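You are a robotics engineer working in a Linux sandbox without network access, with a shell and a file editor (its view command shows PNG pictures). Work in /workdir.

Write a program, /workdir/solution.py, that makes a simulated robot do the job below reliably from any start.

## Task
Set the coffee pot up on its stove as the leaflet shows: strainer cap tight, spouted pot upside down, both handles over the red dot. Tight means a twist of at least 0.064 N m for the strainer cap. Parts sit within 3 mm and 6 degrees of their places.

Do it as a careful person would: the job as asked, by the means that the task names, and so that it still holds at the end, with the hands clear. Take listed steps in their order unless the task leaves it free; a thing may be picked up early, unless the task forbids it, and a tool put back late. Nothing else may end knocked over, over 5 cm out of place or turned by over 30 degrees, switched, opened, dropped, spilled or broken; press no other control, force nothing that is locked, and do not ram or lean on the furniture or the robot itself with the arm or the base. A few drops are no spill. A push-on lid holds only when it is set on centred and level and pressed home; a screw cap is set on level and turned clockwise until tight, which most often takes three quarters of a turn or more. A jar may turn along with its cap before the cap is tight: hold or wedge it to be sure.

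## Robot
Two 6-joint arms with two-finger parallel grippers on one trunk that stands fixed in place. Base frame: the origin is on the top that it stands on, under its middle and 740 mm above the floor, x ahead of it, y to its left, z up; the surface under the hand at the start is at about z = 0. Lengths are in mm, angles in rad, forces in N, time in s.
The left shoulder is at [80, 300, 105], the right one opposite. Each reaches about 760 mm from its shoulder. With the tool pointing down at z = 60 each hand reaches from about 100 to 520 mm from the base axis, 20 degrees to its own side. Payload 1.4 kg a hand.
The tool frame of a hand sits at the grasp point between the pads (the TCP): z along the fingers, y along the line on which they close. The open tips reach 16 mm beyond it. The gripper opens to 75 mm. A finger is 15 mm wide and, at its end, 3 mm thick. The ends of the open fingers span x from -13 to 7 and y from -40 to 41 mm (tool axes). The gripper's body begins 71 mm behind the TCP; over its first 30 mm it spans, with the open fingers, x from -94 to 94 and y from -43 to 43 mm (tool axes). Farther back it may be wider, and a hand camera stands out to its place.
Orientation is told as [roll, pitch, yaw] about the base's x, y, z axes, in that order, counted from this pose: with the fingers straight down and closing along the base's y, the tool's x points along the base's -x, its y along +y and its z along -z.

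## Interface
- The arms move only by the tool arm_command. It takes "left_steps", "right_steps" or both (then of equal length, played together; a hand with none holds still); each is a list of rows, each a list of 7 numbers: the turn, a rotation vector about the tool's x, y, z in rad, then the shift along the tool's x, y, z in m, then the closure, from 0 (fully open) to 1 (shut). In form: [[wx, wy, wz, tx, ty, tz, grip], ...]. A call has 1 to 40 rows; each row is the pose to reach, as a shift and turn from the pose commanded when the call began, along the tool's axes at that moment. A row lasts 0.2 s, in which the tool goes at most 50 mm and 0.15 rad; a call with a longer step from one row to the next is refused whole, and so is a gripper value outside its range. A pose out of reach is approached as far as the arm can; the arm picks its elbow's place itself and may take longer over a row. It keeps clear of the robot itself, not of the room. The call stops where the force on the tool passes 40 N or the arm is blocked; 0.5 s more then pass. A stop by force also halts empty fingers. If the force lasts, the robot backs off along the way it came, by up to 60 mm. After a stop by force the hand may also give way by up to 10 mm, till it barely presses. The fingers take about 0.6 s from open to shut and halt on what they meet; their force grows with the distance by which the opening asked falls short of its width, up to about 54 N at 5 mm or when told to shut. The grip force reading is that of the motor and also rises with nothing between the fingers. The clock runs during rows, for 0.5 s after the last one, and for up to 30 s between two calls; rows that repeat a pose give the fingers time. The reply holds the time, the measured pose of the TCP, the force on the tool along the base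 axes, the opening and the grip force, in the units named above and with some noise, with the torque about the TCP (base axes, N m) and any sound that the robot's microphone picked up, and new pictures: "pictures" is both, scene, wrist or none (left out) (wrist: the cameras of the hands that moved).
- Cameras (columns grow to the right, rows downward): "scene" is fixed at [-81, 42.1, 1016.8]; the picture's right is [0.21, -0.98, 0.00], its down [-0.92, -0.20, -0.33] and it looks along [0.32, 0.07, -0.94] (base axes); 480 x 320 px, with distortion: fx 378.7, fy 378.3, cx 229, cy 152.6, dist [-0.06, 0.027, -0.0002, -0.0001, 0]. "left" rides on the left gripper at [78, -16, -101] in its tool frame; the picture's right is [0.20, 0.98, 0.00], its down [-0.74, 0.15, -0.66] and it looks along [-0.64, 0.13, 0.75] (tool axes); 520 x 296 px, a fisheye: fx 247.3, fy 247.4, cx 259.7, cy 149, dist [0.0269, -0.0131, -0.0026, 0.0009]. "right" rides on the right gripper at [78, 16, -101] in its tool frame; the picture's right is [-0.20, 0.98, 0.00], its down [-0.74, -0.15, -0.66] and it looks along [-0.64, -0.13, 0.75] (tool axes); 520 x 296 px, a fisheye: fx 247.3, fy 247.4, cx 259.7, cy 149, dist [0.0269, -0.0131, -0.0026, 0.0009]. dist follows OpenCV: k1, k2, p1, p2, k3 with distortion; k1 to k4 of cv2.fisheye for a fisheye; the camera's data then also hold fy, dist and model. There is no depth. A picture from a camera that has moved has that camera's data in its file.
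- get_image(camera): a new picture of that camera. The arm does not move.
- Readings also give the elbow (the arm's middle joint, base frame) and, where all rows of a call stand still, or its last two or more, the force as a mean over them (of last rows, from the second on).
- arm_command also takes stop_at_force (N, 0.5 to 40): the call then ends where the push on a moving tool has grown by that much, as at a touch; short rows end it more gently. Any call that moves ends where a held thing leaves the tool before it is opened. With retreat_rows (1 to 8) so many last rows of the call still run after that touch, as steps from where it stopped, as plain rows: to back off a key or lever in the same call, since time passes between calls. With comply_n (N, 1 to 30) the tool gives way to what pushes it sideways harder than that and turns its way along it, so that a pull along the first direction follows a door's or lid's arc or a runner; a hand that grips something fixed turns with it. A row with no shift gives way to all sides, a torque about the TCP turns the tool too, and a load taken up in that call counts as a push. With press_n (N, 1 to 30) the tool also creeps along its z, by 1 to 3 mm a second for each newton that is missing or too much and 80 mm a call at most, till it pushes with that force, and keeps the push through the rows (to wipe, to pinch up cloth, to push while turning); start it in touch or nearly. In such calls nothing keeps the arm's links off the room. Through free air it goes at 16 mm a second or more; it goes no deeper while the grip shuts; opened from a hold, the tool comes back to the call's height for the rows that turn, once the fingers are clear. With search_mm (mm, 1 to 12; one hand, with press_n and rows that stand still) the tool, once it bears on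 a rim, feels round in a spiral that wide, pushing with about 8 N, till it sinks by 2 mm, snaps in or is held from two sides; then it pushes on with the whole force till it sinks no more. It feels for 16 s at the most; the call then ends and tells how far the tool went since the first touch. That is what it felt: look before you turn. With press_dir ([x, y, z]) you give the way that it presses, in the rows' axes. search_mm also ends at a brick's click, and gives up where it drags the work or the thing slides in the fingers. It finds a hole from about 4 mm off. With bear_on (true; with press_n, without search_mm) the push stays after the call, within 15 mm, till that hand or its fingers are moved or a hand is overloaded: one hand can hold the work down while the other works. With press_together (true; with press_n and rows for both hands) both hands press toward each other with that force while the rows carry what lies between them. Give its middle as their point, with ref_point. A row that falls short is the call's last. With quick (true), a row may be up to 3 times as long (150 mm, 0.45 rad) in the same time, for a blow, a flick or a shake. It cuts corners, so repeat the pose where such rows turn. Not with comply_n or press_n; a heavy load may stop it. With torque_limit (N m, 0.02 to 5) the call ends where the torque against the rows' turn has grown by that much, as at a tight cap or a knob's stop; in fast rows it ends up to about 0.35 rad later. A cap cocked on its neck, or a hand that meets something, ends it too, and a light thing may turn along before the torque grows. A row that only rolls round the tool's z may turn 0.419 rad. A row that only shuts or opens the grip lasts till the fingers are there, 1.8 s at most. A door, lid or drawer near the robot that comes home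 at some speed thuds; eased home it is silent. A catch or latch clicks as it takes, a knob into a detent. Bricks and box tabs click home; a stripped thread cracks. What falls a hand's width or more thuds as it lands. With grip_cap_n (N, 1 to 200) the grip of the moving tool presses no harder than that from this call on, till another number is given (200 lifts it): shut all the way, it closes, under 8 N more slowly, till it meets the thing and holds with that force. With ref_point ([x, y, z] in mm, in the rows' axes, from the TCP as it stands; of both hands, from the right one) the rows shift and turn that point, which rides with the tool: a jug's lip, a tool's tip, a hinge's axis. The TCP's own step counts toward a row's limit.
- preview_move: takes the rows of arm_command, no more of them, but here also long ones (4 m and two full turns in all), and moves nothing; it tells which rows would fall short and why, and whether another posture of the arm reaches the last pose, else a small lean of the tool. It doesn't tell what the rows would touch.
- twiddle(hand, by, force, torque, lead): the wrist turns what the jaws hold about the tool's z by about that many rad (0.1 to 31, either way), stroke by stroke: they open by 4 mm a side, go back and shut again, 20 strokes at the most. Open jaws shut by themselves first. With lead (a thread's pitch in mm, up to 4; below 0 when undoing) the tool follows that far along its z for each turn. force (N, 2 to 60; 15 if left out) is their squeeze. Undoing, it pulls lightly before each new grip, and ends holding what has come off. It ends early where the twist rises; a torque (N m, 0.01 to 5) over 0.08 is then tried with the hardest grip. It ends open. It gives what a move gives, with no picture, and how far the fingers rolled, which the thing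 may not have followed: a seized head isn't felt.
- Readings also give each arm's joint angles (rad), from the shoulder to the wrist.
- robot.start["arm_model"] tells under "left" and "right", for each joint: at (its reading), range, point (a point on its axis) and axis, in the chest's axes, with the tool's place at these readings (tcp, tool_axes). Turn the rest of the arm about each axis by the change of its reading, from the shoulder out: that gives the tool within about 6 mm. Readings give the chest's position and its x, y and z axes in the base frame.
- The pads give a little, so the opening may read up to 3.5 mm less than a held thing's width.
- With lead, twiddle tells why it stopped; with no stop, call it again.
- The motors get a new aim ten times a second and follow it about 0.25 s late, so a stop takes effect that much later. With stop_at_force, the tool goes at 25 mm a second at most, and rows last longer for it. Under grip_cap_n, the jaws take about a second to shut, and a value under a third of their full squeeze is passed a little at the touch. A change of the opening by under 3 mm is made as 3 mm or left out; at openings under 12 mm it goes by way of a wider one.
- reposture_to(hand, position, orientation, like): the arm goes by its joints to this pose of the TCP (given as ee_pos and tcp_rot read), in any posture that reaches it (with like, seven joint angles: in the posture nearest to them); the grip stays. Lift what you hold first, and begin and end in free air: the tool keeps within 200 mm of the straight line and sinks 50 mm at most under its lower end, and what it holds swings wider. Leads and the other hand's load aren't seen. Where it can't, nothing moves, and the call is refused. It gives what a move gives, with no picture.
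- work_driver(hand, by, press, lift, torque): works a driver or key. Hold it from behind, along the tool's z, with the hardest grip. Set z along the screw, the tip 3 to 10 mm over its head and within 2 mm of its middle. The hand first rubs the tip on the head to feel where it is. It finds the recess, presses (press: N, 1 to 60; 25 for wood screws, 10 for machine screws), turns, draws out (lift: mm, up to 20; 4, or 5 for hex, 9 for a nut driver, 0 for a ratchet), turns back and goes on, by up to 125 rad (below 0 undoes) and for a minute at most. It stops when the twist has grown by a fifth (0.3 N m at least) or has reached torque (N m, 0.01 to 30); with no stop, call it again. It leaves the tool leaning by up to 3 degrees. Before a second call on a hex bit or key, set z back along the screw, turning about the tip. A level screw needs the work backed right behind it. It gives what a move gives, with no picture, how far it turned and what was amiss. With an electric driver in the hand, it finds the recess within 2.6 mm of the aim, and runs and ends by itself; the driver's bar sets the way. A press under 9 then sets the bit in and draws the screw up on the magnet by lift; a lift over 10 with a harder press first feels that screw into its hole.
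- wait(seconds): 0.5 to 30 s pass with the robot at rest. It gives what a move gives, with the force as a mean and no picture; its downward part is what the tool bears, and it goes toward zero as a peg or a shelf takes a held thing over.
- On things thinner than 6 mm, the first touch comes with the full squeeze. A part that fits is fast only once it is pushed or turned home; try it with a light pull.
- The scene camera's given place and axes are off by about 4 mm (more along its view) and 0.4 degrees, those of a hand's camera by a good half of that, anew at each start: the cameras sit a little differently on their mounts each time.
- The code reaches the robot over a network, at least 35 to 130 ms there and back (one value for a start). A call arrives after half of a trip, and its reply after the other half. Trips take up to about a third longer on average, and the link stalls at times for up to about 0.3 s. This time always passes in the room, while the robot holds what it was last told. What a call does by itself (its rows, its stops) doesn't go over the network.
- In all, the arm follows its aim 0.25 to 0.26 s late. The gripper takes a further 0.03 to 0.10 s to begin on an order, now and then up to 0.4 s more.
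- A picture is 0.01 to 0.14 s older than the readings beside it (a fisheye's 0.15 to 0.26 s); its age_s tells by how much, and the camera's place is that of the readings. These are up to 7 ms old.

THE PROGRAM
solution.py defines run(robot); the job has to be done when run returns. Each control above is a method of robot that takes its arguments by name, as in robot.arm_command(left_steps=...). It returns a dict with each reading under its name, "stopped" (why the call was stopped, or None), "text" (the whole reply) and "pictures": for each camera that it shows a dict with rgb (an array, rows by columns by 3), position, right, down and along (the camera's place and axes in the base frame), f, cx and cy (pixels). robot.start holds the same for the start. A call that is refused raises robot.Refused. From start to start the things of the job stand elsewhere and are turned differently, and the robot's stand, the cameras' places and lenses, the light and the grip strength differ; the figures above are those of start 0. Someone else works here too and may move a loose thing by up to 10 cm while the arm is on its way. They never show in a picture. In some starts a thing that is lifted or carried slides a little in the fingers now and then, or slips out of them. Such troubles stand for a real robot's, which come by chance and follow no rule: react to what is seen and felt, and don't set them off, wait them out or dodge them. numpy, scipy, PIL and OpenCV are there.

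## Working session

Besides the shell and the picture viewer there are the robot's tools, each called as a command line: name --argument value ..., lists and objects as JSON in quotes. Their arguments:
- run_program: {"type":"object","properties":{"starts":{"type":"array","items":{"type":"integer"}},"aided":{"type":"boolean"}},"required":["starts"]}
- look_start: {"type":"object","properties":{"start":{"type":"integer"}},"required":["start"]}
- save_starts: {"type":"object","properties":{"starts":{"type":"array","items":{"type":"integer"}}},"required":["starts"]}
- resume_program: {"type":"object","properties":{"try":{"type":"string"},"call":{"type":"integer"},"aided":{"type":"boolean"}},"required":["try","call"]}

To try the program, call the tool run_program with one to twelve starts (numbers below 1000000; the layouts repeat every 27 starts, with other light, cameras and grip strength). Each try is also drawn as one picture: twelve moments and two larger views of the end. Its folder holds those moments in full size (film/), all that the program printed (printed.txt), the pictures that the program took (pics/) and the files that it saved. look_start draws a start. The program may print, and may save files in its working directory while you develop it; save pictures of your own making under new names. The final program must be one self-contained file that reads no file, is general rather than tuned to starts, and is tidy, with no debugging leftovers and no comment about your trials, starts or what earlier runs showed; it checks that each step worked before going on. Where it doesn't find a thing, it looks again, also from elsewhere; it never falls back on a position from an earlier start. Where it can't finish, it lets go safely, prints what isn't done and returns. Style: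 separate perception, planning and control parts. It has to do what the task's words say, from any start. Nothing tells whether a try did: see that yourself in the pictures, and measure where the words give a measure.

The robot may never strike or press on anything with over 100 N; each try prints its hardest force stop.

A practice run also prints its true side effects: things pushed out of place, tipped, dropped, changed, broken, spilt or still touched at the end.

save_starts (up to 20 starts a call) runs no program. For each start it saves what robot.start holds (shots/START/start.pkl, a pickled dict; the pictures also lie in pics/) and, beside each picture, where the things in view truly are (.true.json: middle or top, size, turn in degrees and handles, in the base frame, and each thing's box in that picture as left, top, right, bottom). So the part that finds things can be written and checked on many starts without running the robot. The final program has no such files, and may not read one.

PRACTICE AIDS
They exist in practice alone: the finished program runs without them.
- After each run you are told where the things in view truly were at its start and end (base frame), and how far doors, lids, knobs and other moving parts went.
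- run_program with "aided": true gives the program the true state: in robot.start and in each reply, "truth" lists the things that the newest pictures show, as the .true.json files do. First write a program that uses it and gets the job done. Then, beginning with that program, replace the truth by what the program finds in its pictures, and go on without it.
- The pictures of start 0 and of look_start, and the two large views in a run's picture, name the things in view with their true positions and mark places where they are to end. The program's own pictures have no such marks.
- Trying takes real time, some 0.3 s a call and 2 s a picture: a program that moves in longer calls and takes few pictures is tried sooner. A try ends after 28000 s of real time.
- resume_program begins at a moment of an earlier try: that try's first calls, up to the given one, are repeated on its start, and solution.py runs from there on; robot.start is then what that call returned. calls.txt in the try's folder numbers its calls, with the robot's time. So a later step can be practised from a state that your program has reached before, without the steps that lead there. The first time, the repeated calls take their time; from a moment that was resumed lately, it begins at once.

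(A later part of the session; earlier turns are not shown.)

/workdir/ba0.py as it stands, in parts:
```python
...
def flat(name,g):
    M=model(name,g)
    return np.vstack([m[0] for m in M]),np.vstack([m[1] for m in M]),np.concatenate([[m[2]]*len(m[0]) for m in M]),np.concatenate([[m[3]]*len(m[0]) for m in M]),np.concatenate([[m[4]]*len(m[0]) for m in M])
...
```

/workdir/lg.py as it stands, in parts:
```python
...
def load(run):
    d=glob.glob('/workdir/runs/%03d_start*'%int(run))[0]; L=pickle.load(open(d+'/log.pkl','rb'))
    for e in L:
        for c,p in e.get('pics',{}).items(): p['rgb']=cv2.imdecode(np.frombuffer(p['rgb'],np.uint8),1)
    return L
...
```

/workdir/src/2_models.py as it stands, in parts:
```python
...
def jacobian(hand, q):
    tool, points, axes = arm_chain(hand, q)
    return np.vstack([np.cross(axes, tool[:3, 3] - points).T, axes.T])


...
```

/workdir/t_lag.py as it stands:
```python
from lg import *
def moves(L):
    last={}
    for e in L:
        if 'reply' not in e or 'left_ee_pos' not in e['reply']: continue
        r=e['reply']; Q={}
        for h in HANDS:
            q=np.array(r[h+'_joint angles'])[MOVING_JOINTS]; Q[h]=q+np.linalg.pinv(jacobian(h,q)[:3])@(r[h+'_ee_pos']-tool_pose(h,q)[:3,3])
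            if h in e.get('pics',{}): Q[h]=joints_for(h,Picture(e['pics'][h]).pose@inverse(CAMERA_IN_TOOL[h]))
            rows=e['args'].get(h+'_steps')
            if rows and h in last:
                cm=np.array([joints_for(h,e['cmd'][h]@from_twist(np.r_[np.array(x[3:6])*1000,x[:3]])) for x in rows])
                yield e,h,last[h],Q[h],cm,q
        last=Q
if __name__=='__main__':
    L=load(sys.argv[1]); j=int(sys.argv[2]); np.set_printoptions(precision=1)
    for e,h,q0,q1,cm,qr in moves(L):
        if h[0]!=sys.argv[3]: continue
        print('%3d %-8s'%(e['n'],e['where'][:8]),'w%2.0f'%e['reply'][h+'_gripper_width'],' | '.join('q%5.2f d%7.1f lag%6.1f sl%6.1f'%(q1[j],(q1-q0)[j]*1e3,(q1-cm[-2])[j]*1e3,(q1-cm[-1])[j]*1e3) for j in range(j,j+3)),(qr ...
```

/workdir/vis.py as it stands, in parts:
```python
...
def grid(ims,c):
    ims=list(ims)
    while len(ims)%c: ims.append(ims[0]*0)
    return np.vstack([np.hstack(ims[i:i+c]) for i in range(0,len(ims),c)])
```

run_program --starts '[1]' --aided true

```text
start 1: the program ran to its end; ended at 119 s after 110 calls; force stops 0; side effects: none; picture: runs/011_start1/film.png
truly, at the start (base frame, mm): spirit stove middle [143.0, 92.0, 34.0], turned 98.0 degrees; brass burner middle [341.0, -121.0, 12.0], turned -50.0 degrees; water boiler middle [291.0, 65.0, 30.0], turned 70.0 degrees; coffee basket middle [266.0, 242.0, 34.0], turned 114.0 degrees; spouted pot middle [171.0, -64.0, 30.0], turned 165.0 degrees; strainer cap middle [442.0, 293.0, 6.0], turned -19.0 degrees; leaflet middle [612.0, 154.0, 133.0], turned -87.0 degrees
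truly, at the end (base frame, mm): spirit stove middle [143.0, 92.0, 34.0], turned 98.0 degrees; brass burner middle [341.0, -121.0, 12.0], turned -50.0 degrees; water boiler middle [291.0, 65.0, 30.0], turned 70.0 degrees; coffee basket middle [266.0, 242.0, 34.0], turned 114.0 degrees; spouted pot middle [171.0, -64.0, 30.0], turned 165.0 degrees; strainer cap middle [442.0, 293.0, 6.0], turned -19.0 degrees; leaflet middle [612.0, 154.0, 133.0], turned -87.0 degrees
#2   move l to [300. 200. 170.] err [-1.7  0.3 -1. ] dq [-2. -8. 10. -3. -6. -1.] w74.9
```

```bash
cd /workdir && cat > t_v.py <<'EOF'
from t_lag import *
import matplotlib; matplotlib.use('Agg'); import matplotlib.pyplot as plt
L=load(11); M=list(moves(L))[1:]
cm=np.array([m[4][-1] for m in M]); q=np.array([m[3] for m in M])
f,ax=plt.subplots(3,2,figsize=(15,10))
for j in range(6):
    a=ax.flat[j]; a.plot((q[:48,j]-q[0,j])*1e3,(q-cm)[:48,j]*1e3,'.-'); a.plot((q[48:96,j]-q[0,j])*1e3,(q-cm)[48:96,j]*1e3,'.-'); a.plot((q[96:,j]-q[0,j])*1e3,(q-cm)[96:,j]*1e3,'x'); a.grid()
plt.tight_layout(); plt.savefig('v/a.png',dpi=80)
W=np.array([np.r_[np.array(m[0]['reply']['left_wrist_force'])/1000,m[0]['reply']['left_wrist_torque']] for m in M])
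tau=np.array([jacobian('left',x).T@w for x,w in zip(q,W)])
for j in range(6): p=np.polyfit((q-cm)[:,j],tau[:,j],1); print(j,p,np.std(tau[:,j]-np.polyval(p,(q-cm)[:,j])))
EOF
python3 t_v.py
```

```text
Traceback (most recent call last):
  File "/workdir/t_v.py", line 2, in <module>
    import matplotlib; matplotlib.use('Agg'); import matplotlib.pyplot as plt
    ^^^^^^^^^^^^^^^^^
ModuleNotFoundError: No module named 'matplotlib'
```

```bash
cd /workdir && cat > plot.py <<'EOF'
import numpy as np, cv2
COL=[(200,60,0),(0,120,255),(0,160,0),(0,0,200),(160,0,160),(0,0,0),(160,160,0)]
def plot(series,title='',size=(600,300),lines=True):
    im=np.full((size[1],size[0],3),255,np.uint8); X=np.concatenate([s[0] for s in series]); Y=np.concatenate([s[1] for s in series])
    x0,x1,y0,y1=np.nanmin(X),np.nanmax(X)+1e-9,np.nanmin(Y),np.nanmax(Y)+1e-9
    f=lambda x,y:(int(45+(x-x0)/(x1-x0)*(size[0]-55)),int(size[1]-22-(y-y0)/(y1-y0)*(size[1]-40)))
    def ticks(a,b):
        s=10**np.floor(np.log10((b-a)/4)); s*=[k for k in (1,2,5,10) if (b-a)/(s*k)<9][0]; return np.arange(np.ceil(a/s)*s,b,s)
    for t in ticks(x0,x1): cv2.line(im,f(t,y0),f(t,y1),(225,)*3); cv2.putText(im,'%.4g'%round(t,6),(f(t,y0)[0]-10,size[1]-6),0,.38,0)
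    for t in ticks(y0,y1): cv2.line(im,f(x0,t),f(x1,t),(225,)*3); cv2.putText(im,'%.4g'%round(t,6),(2,f(x0,t)[1]+4),0,.38,0)
    for k,s in enumerate(series):
        P=[f(x,y) for x,y in zip(s[0],s[1]) if np.isfinite(y)]
        if lines and len(s)<3 and P: cv2.polylines(im,[np.array(P)],False,COL[k%7],1,cv2.LINE_AA)
        for p in P: cv2.circle(im,p,2,COL[k%7],-1)
    cv2.putText(im,title,(50,13),0,.45,0); return im
EOF
cat > t_v.py <<'EOF'
from t_lag import *
from plot import plot
L=load(11); M=list(moves(L))[1:]
cm=np.array([m[4][-1] for m in M]); q=np.array([m[3] for m in M]); x=(q-q[0])*1e3; y=(q-cm)*1e3
cv2.imwrite('v/a.png',grid([plot([(x[:48,j],y[:48,j]),(x[48:96,j],y[48:96,j]),(x[96:,j],y[96:,j],0)],'j%d'%j) for j in range(6)],2))
W=np.array([np.r_[np.array(m[0]['reply']['left_wrist_force'])/1000,m[0]['reply']['left_wrist_torque']] for m in M])
tau=np.array([jacobian('left',x).T@w for x,w in zip(q,W)])
for j in range(6): p=np.polyfit((q-cm)[:,j],tau[:,j],1); print(j,p,np.std(tau[:,j]-np.polyval(p,(q-cm)[:,j])))
EOF
python3 t_v.py
```

```text
0 [23.171  0.016] 0.16822802988450333
1 [-31.246   0.088] 0.16250182209717104
2 [81.282 -0.105] 0.367946315121019
3 [-43.212  -0.05 ] 0.2368343645319981
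4 [-11.194  -0.012] 0.09593701226891597
5 [7.309 0.005] 0.041021015646833074
```

View /workdir/v/a.png

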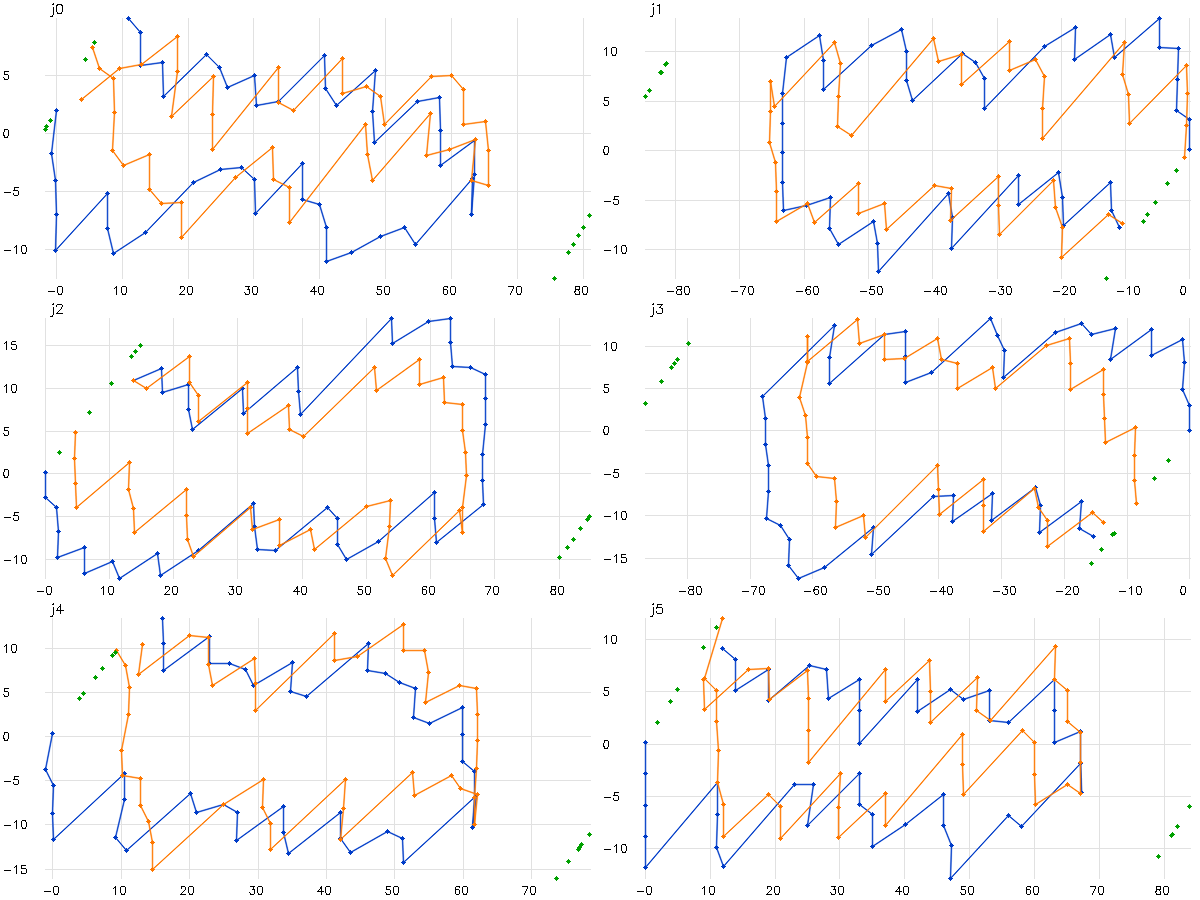

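```bash
cd /workdir && ls && wc -l src/* && cat build.sh && cat dev_tail.py && cat src/1_geometry.py src/2_models.py
```

```text
ba0.py
ba5.pkl
build.sh
cstat.py
dev_tail.py
dv.py
e1.py
fing.py
fitkin.py
kin.py
lg.py
lib.py
pics
plot.py
runs
shots
solution.py
src
start0
survey_head.py
t_b.py
t_det.py
t_err.py
t_lag.py
t_mast.py
t_mount.py
t_plan.py
t_trk.py
t_v.py
v
vis.py
  168 src/1_geometry.py
  215 src/2_models.py
  145 src/3_perception.py
  267 src/4_tracking.py
  152 src/5_eyes.py
  261 src/6_planning.py
  139 src/7_control.py
  159 src/8_job.py
 1506 total
#!/bin/bash
# ./build.sh final | dev [experiment.py]
cd /workdir
if [ "$1" = final ]; then cat src/[0-9]_*.py | grep -v '^ *checkpoint(' > solution.py
else cat src/[0-9]_*.py dev_tail.py $2 > solution.py; fi
python3 -c "import ast;ast.parse(open('solution.py').read())" && wc -l solution.py


# ---------------------------------------------------------------- development harness
import pickle as _pk, traceback as _tb, copy as _cp, sys as _sys
np.set_printoptions(precision=2, suppress=True, linewidth=200)
_LOG = []; _S = {'n': 0, 'truth': {}}
def _truth(t):
    n = t['name'].split()[-1]; a = np.radians(t['yaw']); o = {'boiler': -30, 'pot': -14.5, 'stove': -21.5}.get(n, 0)
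    return n, np.array([t['centre'][0] + o * cos(a), t['centre'][1] + o * sin(a), t['foot_top_z'][0], t['yaw'], t['tilt']])
def _where():
    f = _sys._getframe(2); out = []
    while f:
        if isinstance(f.f_locals.get('self'), Job): out.append(f.f_code.co_name)
        f = f.f_back
    return '<'.join(out[:3])
class _Robot:
    def __init__(s, r): s.r = r; s.start = r.start; s.Refused = r.Refused
    def __getattr__(s, name):
        def call(**k):
            o = getattr(s.r, name)(**k); _S['n'] += 1
            e = {'n': _S['n'], 'call': name, 'args': k, 'where': _where(), 'reply': {a: b for a, b in o.items() if a not in ('pictures', 'arm_model')}}
            if o.get('pictures'):
                e['pics'] = {c: {**p, 'rgb': cv2.imencode('.png', np.asarray(p['rgb']))[1].tobytes()} for c, p in o['pictures'].items()}
            if 'job' in _S: e['cmd'] = {h: a.commanded for h, a in _S['job'].arms.items()}
            _LOG.append(e)
            if o.get('truth'): _S['truth'] = dict(_truth(t) for t in o['truth'] if 'foot_top_z' in t)
            txt = o.get('text', '')
            snd = [l for l in txt.splitlines() if 'sound' in l.lower() or 'heard' in l.lower()]
            if o.get('stopped') or snd: print('#%d' % _S['n'], 'STOP/SOUND', o.get('stopped'), snd)
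            return o
        return call
def _state(job):
    return _cp.deepcopy({'world': job.world.__dict__, 'eyes': {k: v for k, v in job.eyes.__dict__.items() if k != 'world'},
        'arms': {h: {**{k: v for k, v in a.__dict__.items() if k not in ('robot', 'eyes', 'world', 'lag', 'reply')}, 'lag': a.lag.__dict__} for h, a in job.arms.items()},
        'job': {k: v for k, v in job.__dict__.items() if k not in ('robot', 'world', 'eyes', 'arms')}})
def checkpoint(job, label, **more):
    print('#%d checkpoint' % _S['n'], label); _LOG.append({'n': _S['n'], 'call': 'checkpoint', 'label': label, 'state': _state(job), 'more': more})
def restore(job, path, n):
    e = [e for e in _pk.load(open(path, 'rb')) if e['call'] == 'checkpoint' and e['n'] == n][-1]; st = e['state']; _S['n'] = n
    job.world.__dict__.update(st['world']); job.eyes.__dict__.update(st['eyes']); job.__dict__.update(st['job'])
    for h, a in job.arms.items(): a.lag.__dict__.update(st['arms'][h].pop('lag')); a.__dict__.update(st['arms'][h]); a.reply = {}
    return e
_fit0, _look0, _init0, _follow0 = Eyes.fit, Job.look, Job.__init__, Arm.follow
def _fit(s, name, *a, **k):
    f = _fit0(s, name, *a, **k)
    if f: _S.setdefault('fits', []).append('%s s%.2f n%d x%.0f' % (name[:3], f.support, f.count, f.surprise))
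    return f
def _look(s, hand, *first, **k):
    _S['fits'] = []; w = s.world
    before = _cp.deepcopy({k_: v for k_, v in w.__dict__.items()})
    r = _look0(s, hand, *first, **k)
    _LOG.append({'n': _S['n'], 'call': 'look', 'hand': hand, 'first': first, 'before': before, 'after': _cp.deepcopy({k_: v for k_, v in w.__dict__.items() if k_ != 'covariance'}), 'opening': dict(s.eyes.opening), 'leaflet': s.eyes.leaflet})
    print('#%d look %s %s |' % (_S['n'], hand[0], ','.join(first)), ' | '.join(_S['fits']), '| miss', set(first) - r[1] or '')
    return r
def _init(s, robot): _init0(s, robot); _S['job'] = s
def _follow(s, tools, *a, **k):
    q = s.world.joints_at(s.hand, tools[-1]); r = _follow0(s, tools, *a, **k)
    if _VERBOSE: print('#%d   move %s' % (_S['n'], s.hand[0]), 'to', tools[-1][:3, 3].round(0), 'err', (s.tool[:3, 3] - tools[-1][:3, 3]).round(1), 'dq', ((s.joints - q) * 1000).round(0), 'w%.1f' % s.opening)
    return r
Eyes.fit, Job.look, Job.__init__, Arm.follow = _fit, _look, _init, _follow
_VERBOSE = True
_run0 = run
def run(robot):
    try: (globals().get('experiment') or _run0)(_Robot(robot))
    except Exception: print(_tb.format_exc())
    finally: _pk.dump(_LOG, open('log.pkl', 'wb'))
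"""Sets a flip coffee pot up on its spirit stove.

The order is the leaflet's: burner into the ring, boiler onto the posts, basket into the
boiler, strainer cap screwed tight, spouted pot upside down on top, handles over the dot.

Parts of the file: geometry, models, perception, planning, control, the job.
Lengths are in mm, angles in rad, forces in N. Poses are 4 x 4 matrices.
"""
import itertools
from collections import namedtuple
from functools import partial
from math import acos, asin, atan2, cos, hypot, pi, radians, sin

import cv2
import numpy as np
from scipy.ndimage import gaussian_filter1d
from scipy.spatial.transform import Rotation


class Trouble(Exception):
    """A step could not be done."""


# ======================================================================================
# Geometry
# ======================================================================================

def rot_x(a):
    return np.array([[1, 0, 0], [0, cos(a), -sin(a)], [0, sin(a), cos(a)]])


def rot_y(a):
    return np.array([[cos(a), 0, sin(a)], [0, 1, 0], [-sin(a), 0, cos(a)]])


def rot_z(a):
    return np.array([[cos(a), -sin(a), 0], [sin(a), cos(a), 0], [0, 0, 1]])


def pose(position=(0, 0, 0), rotation=None):
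    matrix = np.eye(4)
    matrix[:3, 3] = position
    if rotation is not None:
        matrix[:3, :3] = rotation
    return matrix


def upright(x=0.0, y=0.0, z=0.0, yaw=0.0):
    return pose((x, y, z), rot_z(yaw))


def raised(matrix, height):
    return pose((0, 0, height)) @ matrix


def inverse(matrix):
    return pose(-matrix[:3, :3].T @ matrix[:3, 3], matrix[:3, :3].T)


def carry(matrix, points):
    return np.asarray(points, float) @ matrix[:3, :3].T + matrix[:3, 3]


def from_twist(twist):
    """The pose of a shift and a rotation vector."""
    return pose(twist[:3], cv2.Rodrigues(np.array(twist[3:], float))[0])


def to_twist(matrix):
    return np.concatenate([matrix[:3, 3], cv2.Rodrigues(matrix[:3, :3].copy())[0].ravel()])


def adjoint(matrix):
    """Takes small twists from a frame to the frame that it is given in."""
    result = np.kron(np.eye(2), matrix[:3, :3])
    result[:3, 3:] = np.cross(matrix[:3, 3], matrix[:3, :3].T).T
    return result


def yaw_of(matrix):
    return atan2(matrix[1, 0] - matrix[0, 1], matrix[0, 0] + matrix[1, 1])


def tilt_of(matrix):
    return acos(min(1.0, matrix[2, 2]))


def wrap(angle):
    return (angle + pi) % (2 * pi) - pi


def norm(vectors):
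    return np.linalg.norm(vectors, axis=-1)


def unit(vectors):
    return vectors / (norm(vectors)[..., None] + 1e-12)


def ring(radius, z, count, x=0.0):
    angles = np.arange(count) * 2 * pi / count
    return np.column_stack([x + radius * np.cos(angles), radius * np.sin(angles), np.full(count, z)])


def lattice(xs, ys, zs):
    return np.array(list(itertools.product(xs, ys, zs)), float)


class Solid:
    """A box, or an upright cylinder, with its middle and half sizes."""

    def __init__(self, frame, half, is_round):
        self.frame, self.half, self.is_round = frame, np.array(half, float), is_round

    def placed(self, frame):
        return Solid(frame @ self.frame, self.half, self.is_round)

    def local(self, points):
        return (points - self.frame[:3, 3]) @ self.frame[:3, :3]

    def hides(self, points, eye, grow):
        """Which points the solid, grown on all sides, hides from the eye."""
        start = self.local(points)
        way = self.local(eye) - start + 1e-9
        half = self.half + grow
        low, high = (-half - start) / way, (half - start) / way
        enter, leave = np.minimum(low, high).max(-1), np.maximum(low, high).min(-1)
        if self.is_round:
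            a = (way[:, :2] ** 2).sum(1)
            b = (way[:, :2] * start[:, :2]).sum(1)
            root = np.sqrt(np.maximum(b * b - a * ((start[:, :2] ** 2).sum(1) - half[0] ** 2), 0))
            enter, leave = np.maximum(enter, (-b - root) / a), np.minimum(leave, (-b + root) / a)
        return (enter < leave) & (leave > 0) & (enter < 1)

    def outline(self):
        """Points along the edges."""
        x, y, z = self.half
        if self.is_round:
            return carry(self.frame, np.vstack([ring(x, h, 12) for h in (-z, 0, z)]))
        return carry(self.frame, lattice((-x, 0, x), (-y, y), (-z, z)))


class SolidSet:
    """Many solids, for quick distances."""

    def __init__(self, solids):
        self.frames = np.array([solid.frame for solid in solids])
        self.halves = np.array([solid.half for solid in solids])
        self.is_round = np.array([solid.is_round for solid in solids])

    def distances(self, points):
        """From each solid (rows) to each point (columns); below zero inside."""
        local = np.abs((points - self.frames[:, None, :3, 3]) @ self.frames[:, :3, :3])
        local[self.is_round, :, 0] = norm(local[self.is_round, :, :2])
        local[self.is_round, :, 1] = 0
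        beyond = local - self.halves[:, None]
        return norm(np.maximum(beyond, 0)) + np.minimum(beyond.max(-1), 0)


def cylinder(radius, bottom, top):
    return Solid(pose((0, 0, (bottom + top) / 2)), (radius, radius, (top - bottom) / 2), True)


def box(low, high):
    low, high = np.array(low, float), np.array(high, float)
    return Solid(pose((low + high) / 2), (high - low) / 2, False)


# ======================================================================================
# Models: the robot
# ======================================================================================

HANDS = ("left", "right")
MIRROR = {"left": -1, "right": 1}
FOOT = {"left": np.array([60.0, 300.0, 0.0]), "right": np.array([60.0, -300.0, 0.0])}
SHOULDER_OUT, SHOULDER_UP, UPPER_ARM, WRIST_DROP = 20.0, 105.0, 264.0, 74.0
FOREARM, ELBOW_CRANK = hypot(245, 60), atan2(60, 245)
WRIST_IN_TOOL = np.array([-44.0, 0.0, -166.3])
MOVING_JOINTS = [0, 1, 3, 4, 5, 6]
JOINT_LOW = np.array([-2.583, -1.535, 0.035, -1.535, 0.035, -2.059])
JOINT_HIGH = np.array([3.019, 2.059, 3.054, 1.535, 3.106, 2.059])
DOWN = np.diag([-1.0, 1.0, -1.0])
FULL_OPENING = 75.0
CAMERA_IN_TOOL = {
    hand: pose((78.2, 16.1 * m, -99.8), rot_z(m * 0.2049) @ rot_y(-0.7163) @ rot_z(pi / 2))
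    for hand, m in MIRROR.items()}

# A finger from its end back: z, the x of its two edges, and its thickness (tool axes).
FINGER_PROFILE = np.array([[15.5, -4, 6.5, 3], [0, -19, 8, 6], [-20, -38, 9, 10],
                           [-40, -62, 10, 19], [-58, -98, 10, 27], [-80, -98, 10, 27]])


def arm_chain(hand, q):
    """The tool's pose, and a point on each joint's axis with the axes."""
    m = MIRROR[hand]
    swing = rot_z(m * q[0])
    out, side, up = swing.T
    shoulder = FOOT[hand] + SHOULDER_OUT * out + SHOULDER_UP * up
    elbow = shoulder + UPPER_ARM * (sin(q[1]) * out + cos(q[1]) * up)
    slope = q[1] + q[2] - ELBOW_CRANK
    knuckle = elbow + FOREARM * (sin(slope) * out + cos(slope) * up)
    pitched = swing @ rot_y(q[1] + q[2] + q[3] - pi)
    wrist = knuckle - WRIST_DROP * pitched[:, 2]
    turned = pitched @ rot_x(-m * (q[4] - pi / 2)) @ rot_z(-m * q[5])
    tool = pose(wrist - turned @ DOWN @ WRIST_IN_TOOL, turned @ DOWN)
    points = np.array([FOOT[hand], shoulder, elbow, knuckle, wrist, wrist])
    axes = np.array([m * up, side, side, side, -m * pitched[:, 0], -m * turned[:, 2]])
    return tool, points, axes


def tool_pose(hand, q):
    return arm_chain(hand, q)[0]


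def jacobian(hand, q):
    tool, points, axes = arm_chain(hand, q)
    return np.vstack([np.cross(axes, tool[:3, 3] - points).T, axes.T])


def joints_for(hand, tool):
    """The joint angles, elbow up, for a pose of the tool; None beyond the arm's length."""
    m = MIRROR[hand]
    x, y, z = carry(tool, WRIST_IN_TOOL) - FOOT[hand]
    swing = atan2(y, x)
    rest = rot_z(-swing) @ tool[:3, :3] @ DOWN
    pitch = atan2(rest[0, 2], rest[2, 2])
    out = hypot(x, y) - SHOULDER_OUT + WRIST_DROP * sin(pitch)
    up = z - SHOULDER_UP + WRIST_DROP * cos(pitch)
    cosine = (out ** 2 + up ** 2 - UPPER_ARM ** 2 - FOREARM ** 2) / (2 * UPPER_ARM * FOREARM)
    if abs(cosine) > 0.985:
        return None
    bend = acos(cosine)
    lift = atan2(out, up) - atan2(FOREARM * sin(bend), UPPER_ARM + FOREARM * cosine)
    elbow = bend + ELBOW_CRANK
    return np.array([m * swing, lift, elbow, pitch + pi - lift - elbow,
                     pi / 2 + m * asin(rest[1, 2]), -m * atan2(rest[1, 0], rest[1, 1])])


def finger_balls(opening):
    """Balls (x, y, z, radius) that fill both fingers, in the tool frame."""
    balls = []
    for z in (14, 10, 5, 0, -6, -12, -20, -29, -40, -55, -70):
        back, front, thick = (np.interp(-z, -FINGER_PROFILE[:, 0], FINGER_PROFILE[:, k])
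                              for k in (1, 2, 3))
        radius = thick / 2
        for x in np.linspace(back + radius, front - radius, 3 if z > -10 else 5):
            balls += [(x, side * (opening / 2 + radius), z, radius) for side in (-1, 1)]
    return np.array(balls)


def palm_balls(hand):
    """Balls round the gripper's body and its camera, in the tool frame."""
    y = CAMERA_IN_TOOL[hand][1, 3]
    return np.array([(x, side, -96, 27) for x in (-12, -45, -78) for side in (-30, 0, 30)]
                    + [(-44, 0, -135, 36), (15, y / 2, -122, 14), (45, y, -122, 14), (84, y, -109, 24)])


def link_balls(points, axes, m):
    """Balls along the upper arm (the first six), the forearm and the wrist."""
    _, shoulder, elbow, knuckle, wrist, _ = points
    crank = elbow + 0.18 * (knuckle - elbow) + 40 * np.cross(unit(knuckle - elbow), axes[1])
    centres = np.vstack([np.linspace(shoulder, elbow, 6), elbow, np.linspace(crank, knuckle, 6),
                         wrist, wrist - m * 55 * axes[4]])
    return np.column_stack([centres, [44] * 6 + [54, 46, 38, 36, 36, 38, 46, 38, 40]])


def arm_balls(hand, q, fingers, tool=None):
    """Balls round a whole arm: 15 for its links, then the hand's."""
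    read_tool, points, axes = arm_chain(hand, q)
    balls = np.vstack([palm_balls(hand), fingers])
    balls[:, :3] = carry(read_tool if tool is None else tool, balls[:, :3])
    return np.vstack([link_balls(points, axes, MIRROR[hand]), balls])


MAST = [cylinder(52, 0, 40), cylinder(36, 0, 130), box((-180, -60, 590), (-90, 60, 730)),
        cylinder(20, 0, 520).placed(pose((0, 0, 100), rot_y(-0.335)))]
ARM_STANDS = [solid.placed(pose(FOOT[hand])) for hand in HANDS
              for solid in (box((-38, -102, 0), (38, 102, 20)), cylinder(50, 0, 110))]


# ======================================================================================
# Models: the things
# ======================================================================================
# A thing's frame lies on its axis at its foot; x points to the handle or to the red dot.

BRIGHTNESS, WARMTH, REDNESS, BLUE = range(4)

# An outline to fit: points with their outward directions and tangents, the picture channel
# it shows in, the sign of the step outward, and from which side it can be used.
Edge = namedtuple("Edge", "points outward tangent channel sign side")

# solids: its shape. edges: for the exact fit. patches: (material, points) for the search.
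Thing = namedtuple("Thing", "height has_yaw solids edges patches")


def round_edge(radius, z, channel, sign, side="all", x=0.0, count=48):
    outward = ring(1, 0, count)
    return Edge(ring(radius, z, count, x), outward, np.cross((0, 0, 1), outward), channel, sign, side)


def straight_edge(start, end, outward, channel, sign, side="all", count=20):
    points = np.linspace(start, end, count + 2)[1:-1]
    return Edge(points, np.tile(outward, (count, 1)), np.tile(unit(points[1] - points[0]), (count, 1)),
                channel, sign, side)


def board_edges(z, side):
    corners = [(-55, -51.8, z), (98, -51.8, z), (98, 51.8, z), (-55, 51.8, z)]
    outward = [(0, -1, 0), (1, 0, 0), (0, 1, 0), (-1, 0, 0)]
    return [straight_edge(corners[k], corners[(k + 1) % 4], outward[k], BRIGHTNESS, 1, side)
            for k in range(4)]


def can(handle_z, rim_z, extra=()):
    """The boiler and the pot: a metal can with a black handle."""
    handle = [straight_edge((47, 0, handle_z), (86, 0, handle_z), (0, 6.8 * side, 0),
                            BRIGHTNESS, 1, "rod", 12) for side in (-1, 1)]
    return Thing(
        60, True,
        [cylinder(28, 0, 60), box((28, -7, handle_z - 6), (88, 7, handle_z + 6)), *extra],
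        [round_edge(28.1, rim_z, WARMTH, 1, count=64)] + handle,
        [("metal", np.vstack([ring(21, 60, 10), ring(9, 60, 4)])),
         ("wood", ring(39, 60, 14)[1:]),
         ("black", lattice((52, 62, 72, 82), [0], [handle_z])),
         ("wood", np.vstack([lattice((60, 80), (-17, 17), [handle_z]), (100, 0, handle_z)]))])


THINGS = {
    "stove": Thing(
        67, True,
        [box((-55, -52, 0), (98, 52, 14))]
        + [box((27, -2, 14), (39, 2, 67)).placed(upright(yaw=pi / 4 + k * pi / 2)) for k in range(4)],
        board_edges(14, "far") + board_edges(0, "near")
        + [round_edge(27.3, 20.5, BRIGHTNESS, -1, "far"), round_edge(24, 20.5, BRIGHTNESS, 1, "near"),
           round_edge(7, 14, REDNESS, -1, x=80.7, count=20)],
        [("brown", np.vstack([lattice((-46, 0, 44, 66, 90), (-43, 43), [14]),
                              lattice((-46, 44, 60), (-12, 12), [14])])),
         ("red", ring(2, 14, 3, 80.7)),
         ("wood", np.vstack([lattice((-40, 0, 40, 80), (-68, 68), [7]),
                             lattice((-71, 114), (-30, 30), [7])]))]),
    "burner": Thing(
        24, False, [cylinder(22, 0, 17), cylinder(17, 0, 24)],
        [round_edge(11.1, 23.5, BLUE, -1, count=32)],
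        [("metal", ring(4, 24, 4)), ("brass", ring(18, 21, 10)), ("wood", ring(38, 14, 10))]),
    "boiler": can(47, 60),
    "basket": Thing(
        68, False, [cylinder(26, 0, 50), cylinder(28, 49, 53), cylinder(23.5, 50, 67)],
        [round_edge(21.3, 66.5, BRIGHTNESS, 1), round_edge(28.3, 50.5, WARMTH, 1, "near")],
        [("brown", np.vstack([ring(14, 66, 8), ring(5, 66, 3)])), ("thin metal", ring(24.5, 64, 12)),
         ("wood", ring(43, 58, 12))]),
    "cap": Thing(
        13, False, [cylinder(25.4, 0, 12.5)],
        [round_edge(25.3, 12.1, WARMTH, 1, count=64)],
        [("bright metal", ring(21, 13, 10)), ("metal", ring(10, 13, 6)), ("wood", ring(33, 12, 12))]),
    "pot": can(18, 58.8, [box((-59, -5, 14), (-28, 5, 56))]),
}

# The leaflet leans back from its foot at y = -96; the wall is behind it.
LEAFLET_FACE = pose((0, -96, 0), rot_x(radians(60)))
LEAFLET_SOLIDS = [box((-212, 0, -12), (212, 308, 0)).placed(LEAFLET_FACE),
                  box((-212, -20, 0), (212, 98, 130)), box((-212, 50, 0), (212, 98, 265))]
WALL = box((-450, 115, 0), (450, 400, 900))
LEAFLET_PATCHES = [
    ("bright metal", carry(LEAFLET_FACE, np.vstack([lattice(range(-190, 200, 38), [12], [0]),
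                                                    lattice((-196, 196), (30, 130, 170, 280), [0]),
                                                    lattice((-100, 2, 100), (50, 110, 200), [0])]))),
    ("brown", carry(LEAFLET_FACE, [(-140, 190, 0), (-160, 194, 0), (65, 45, 0), (180, 52, 0),
                                   (125, 50, 0), (175, 90, 0), (125, 92, 0)])),
    ("wood", np.vstack([lattice(range(-200, 201, 50), [-112], [0]), lattice((-232, 232), [-90], [0])]))]

# How a part goes on: its seat above the stove's foot, and the height above the seat at which it
# first meets what it goes into. How it is held: the width there, the height of the finger ends
# above its foot, how far behind them its axis passes, and the lean of the hand that suits it best.
Part = namedtuple("Part", "seat entry width tip_height depth lean")
PARTS = {
    "burner": Part(14, 53, 44, 11, 5, 0.38),
    "boiler": Part(55, 12, 56, 32, 10, 0.1),
    "basket": Part(64, 51, 47, 56, 5, 0.1),
    "cap": Part(121.5, 10, 51, 3, 5, 0.0),
    "pot": Part(118, 17, 56, 30, 10, 0.1),
}
```

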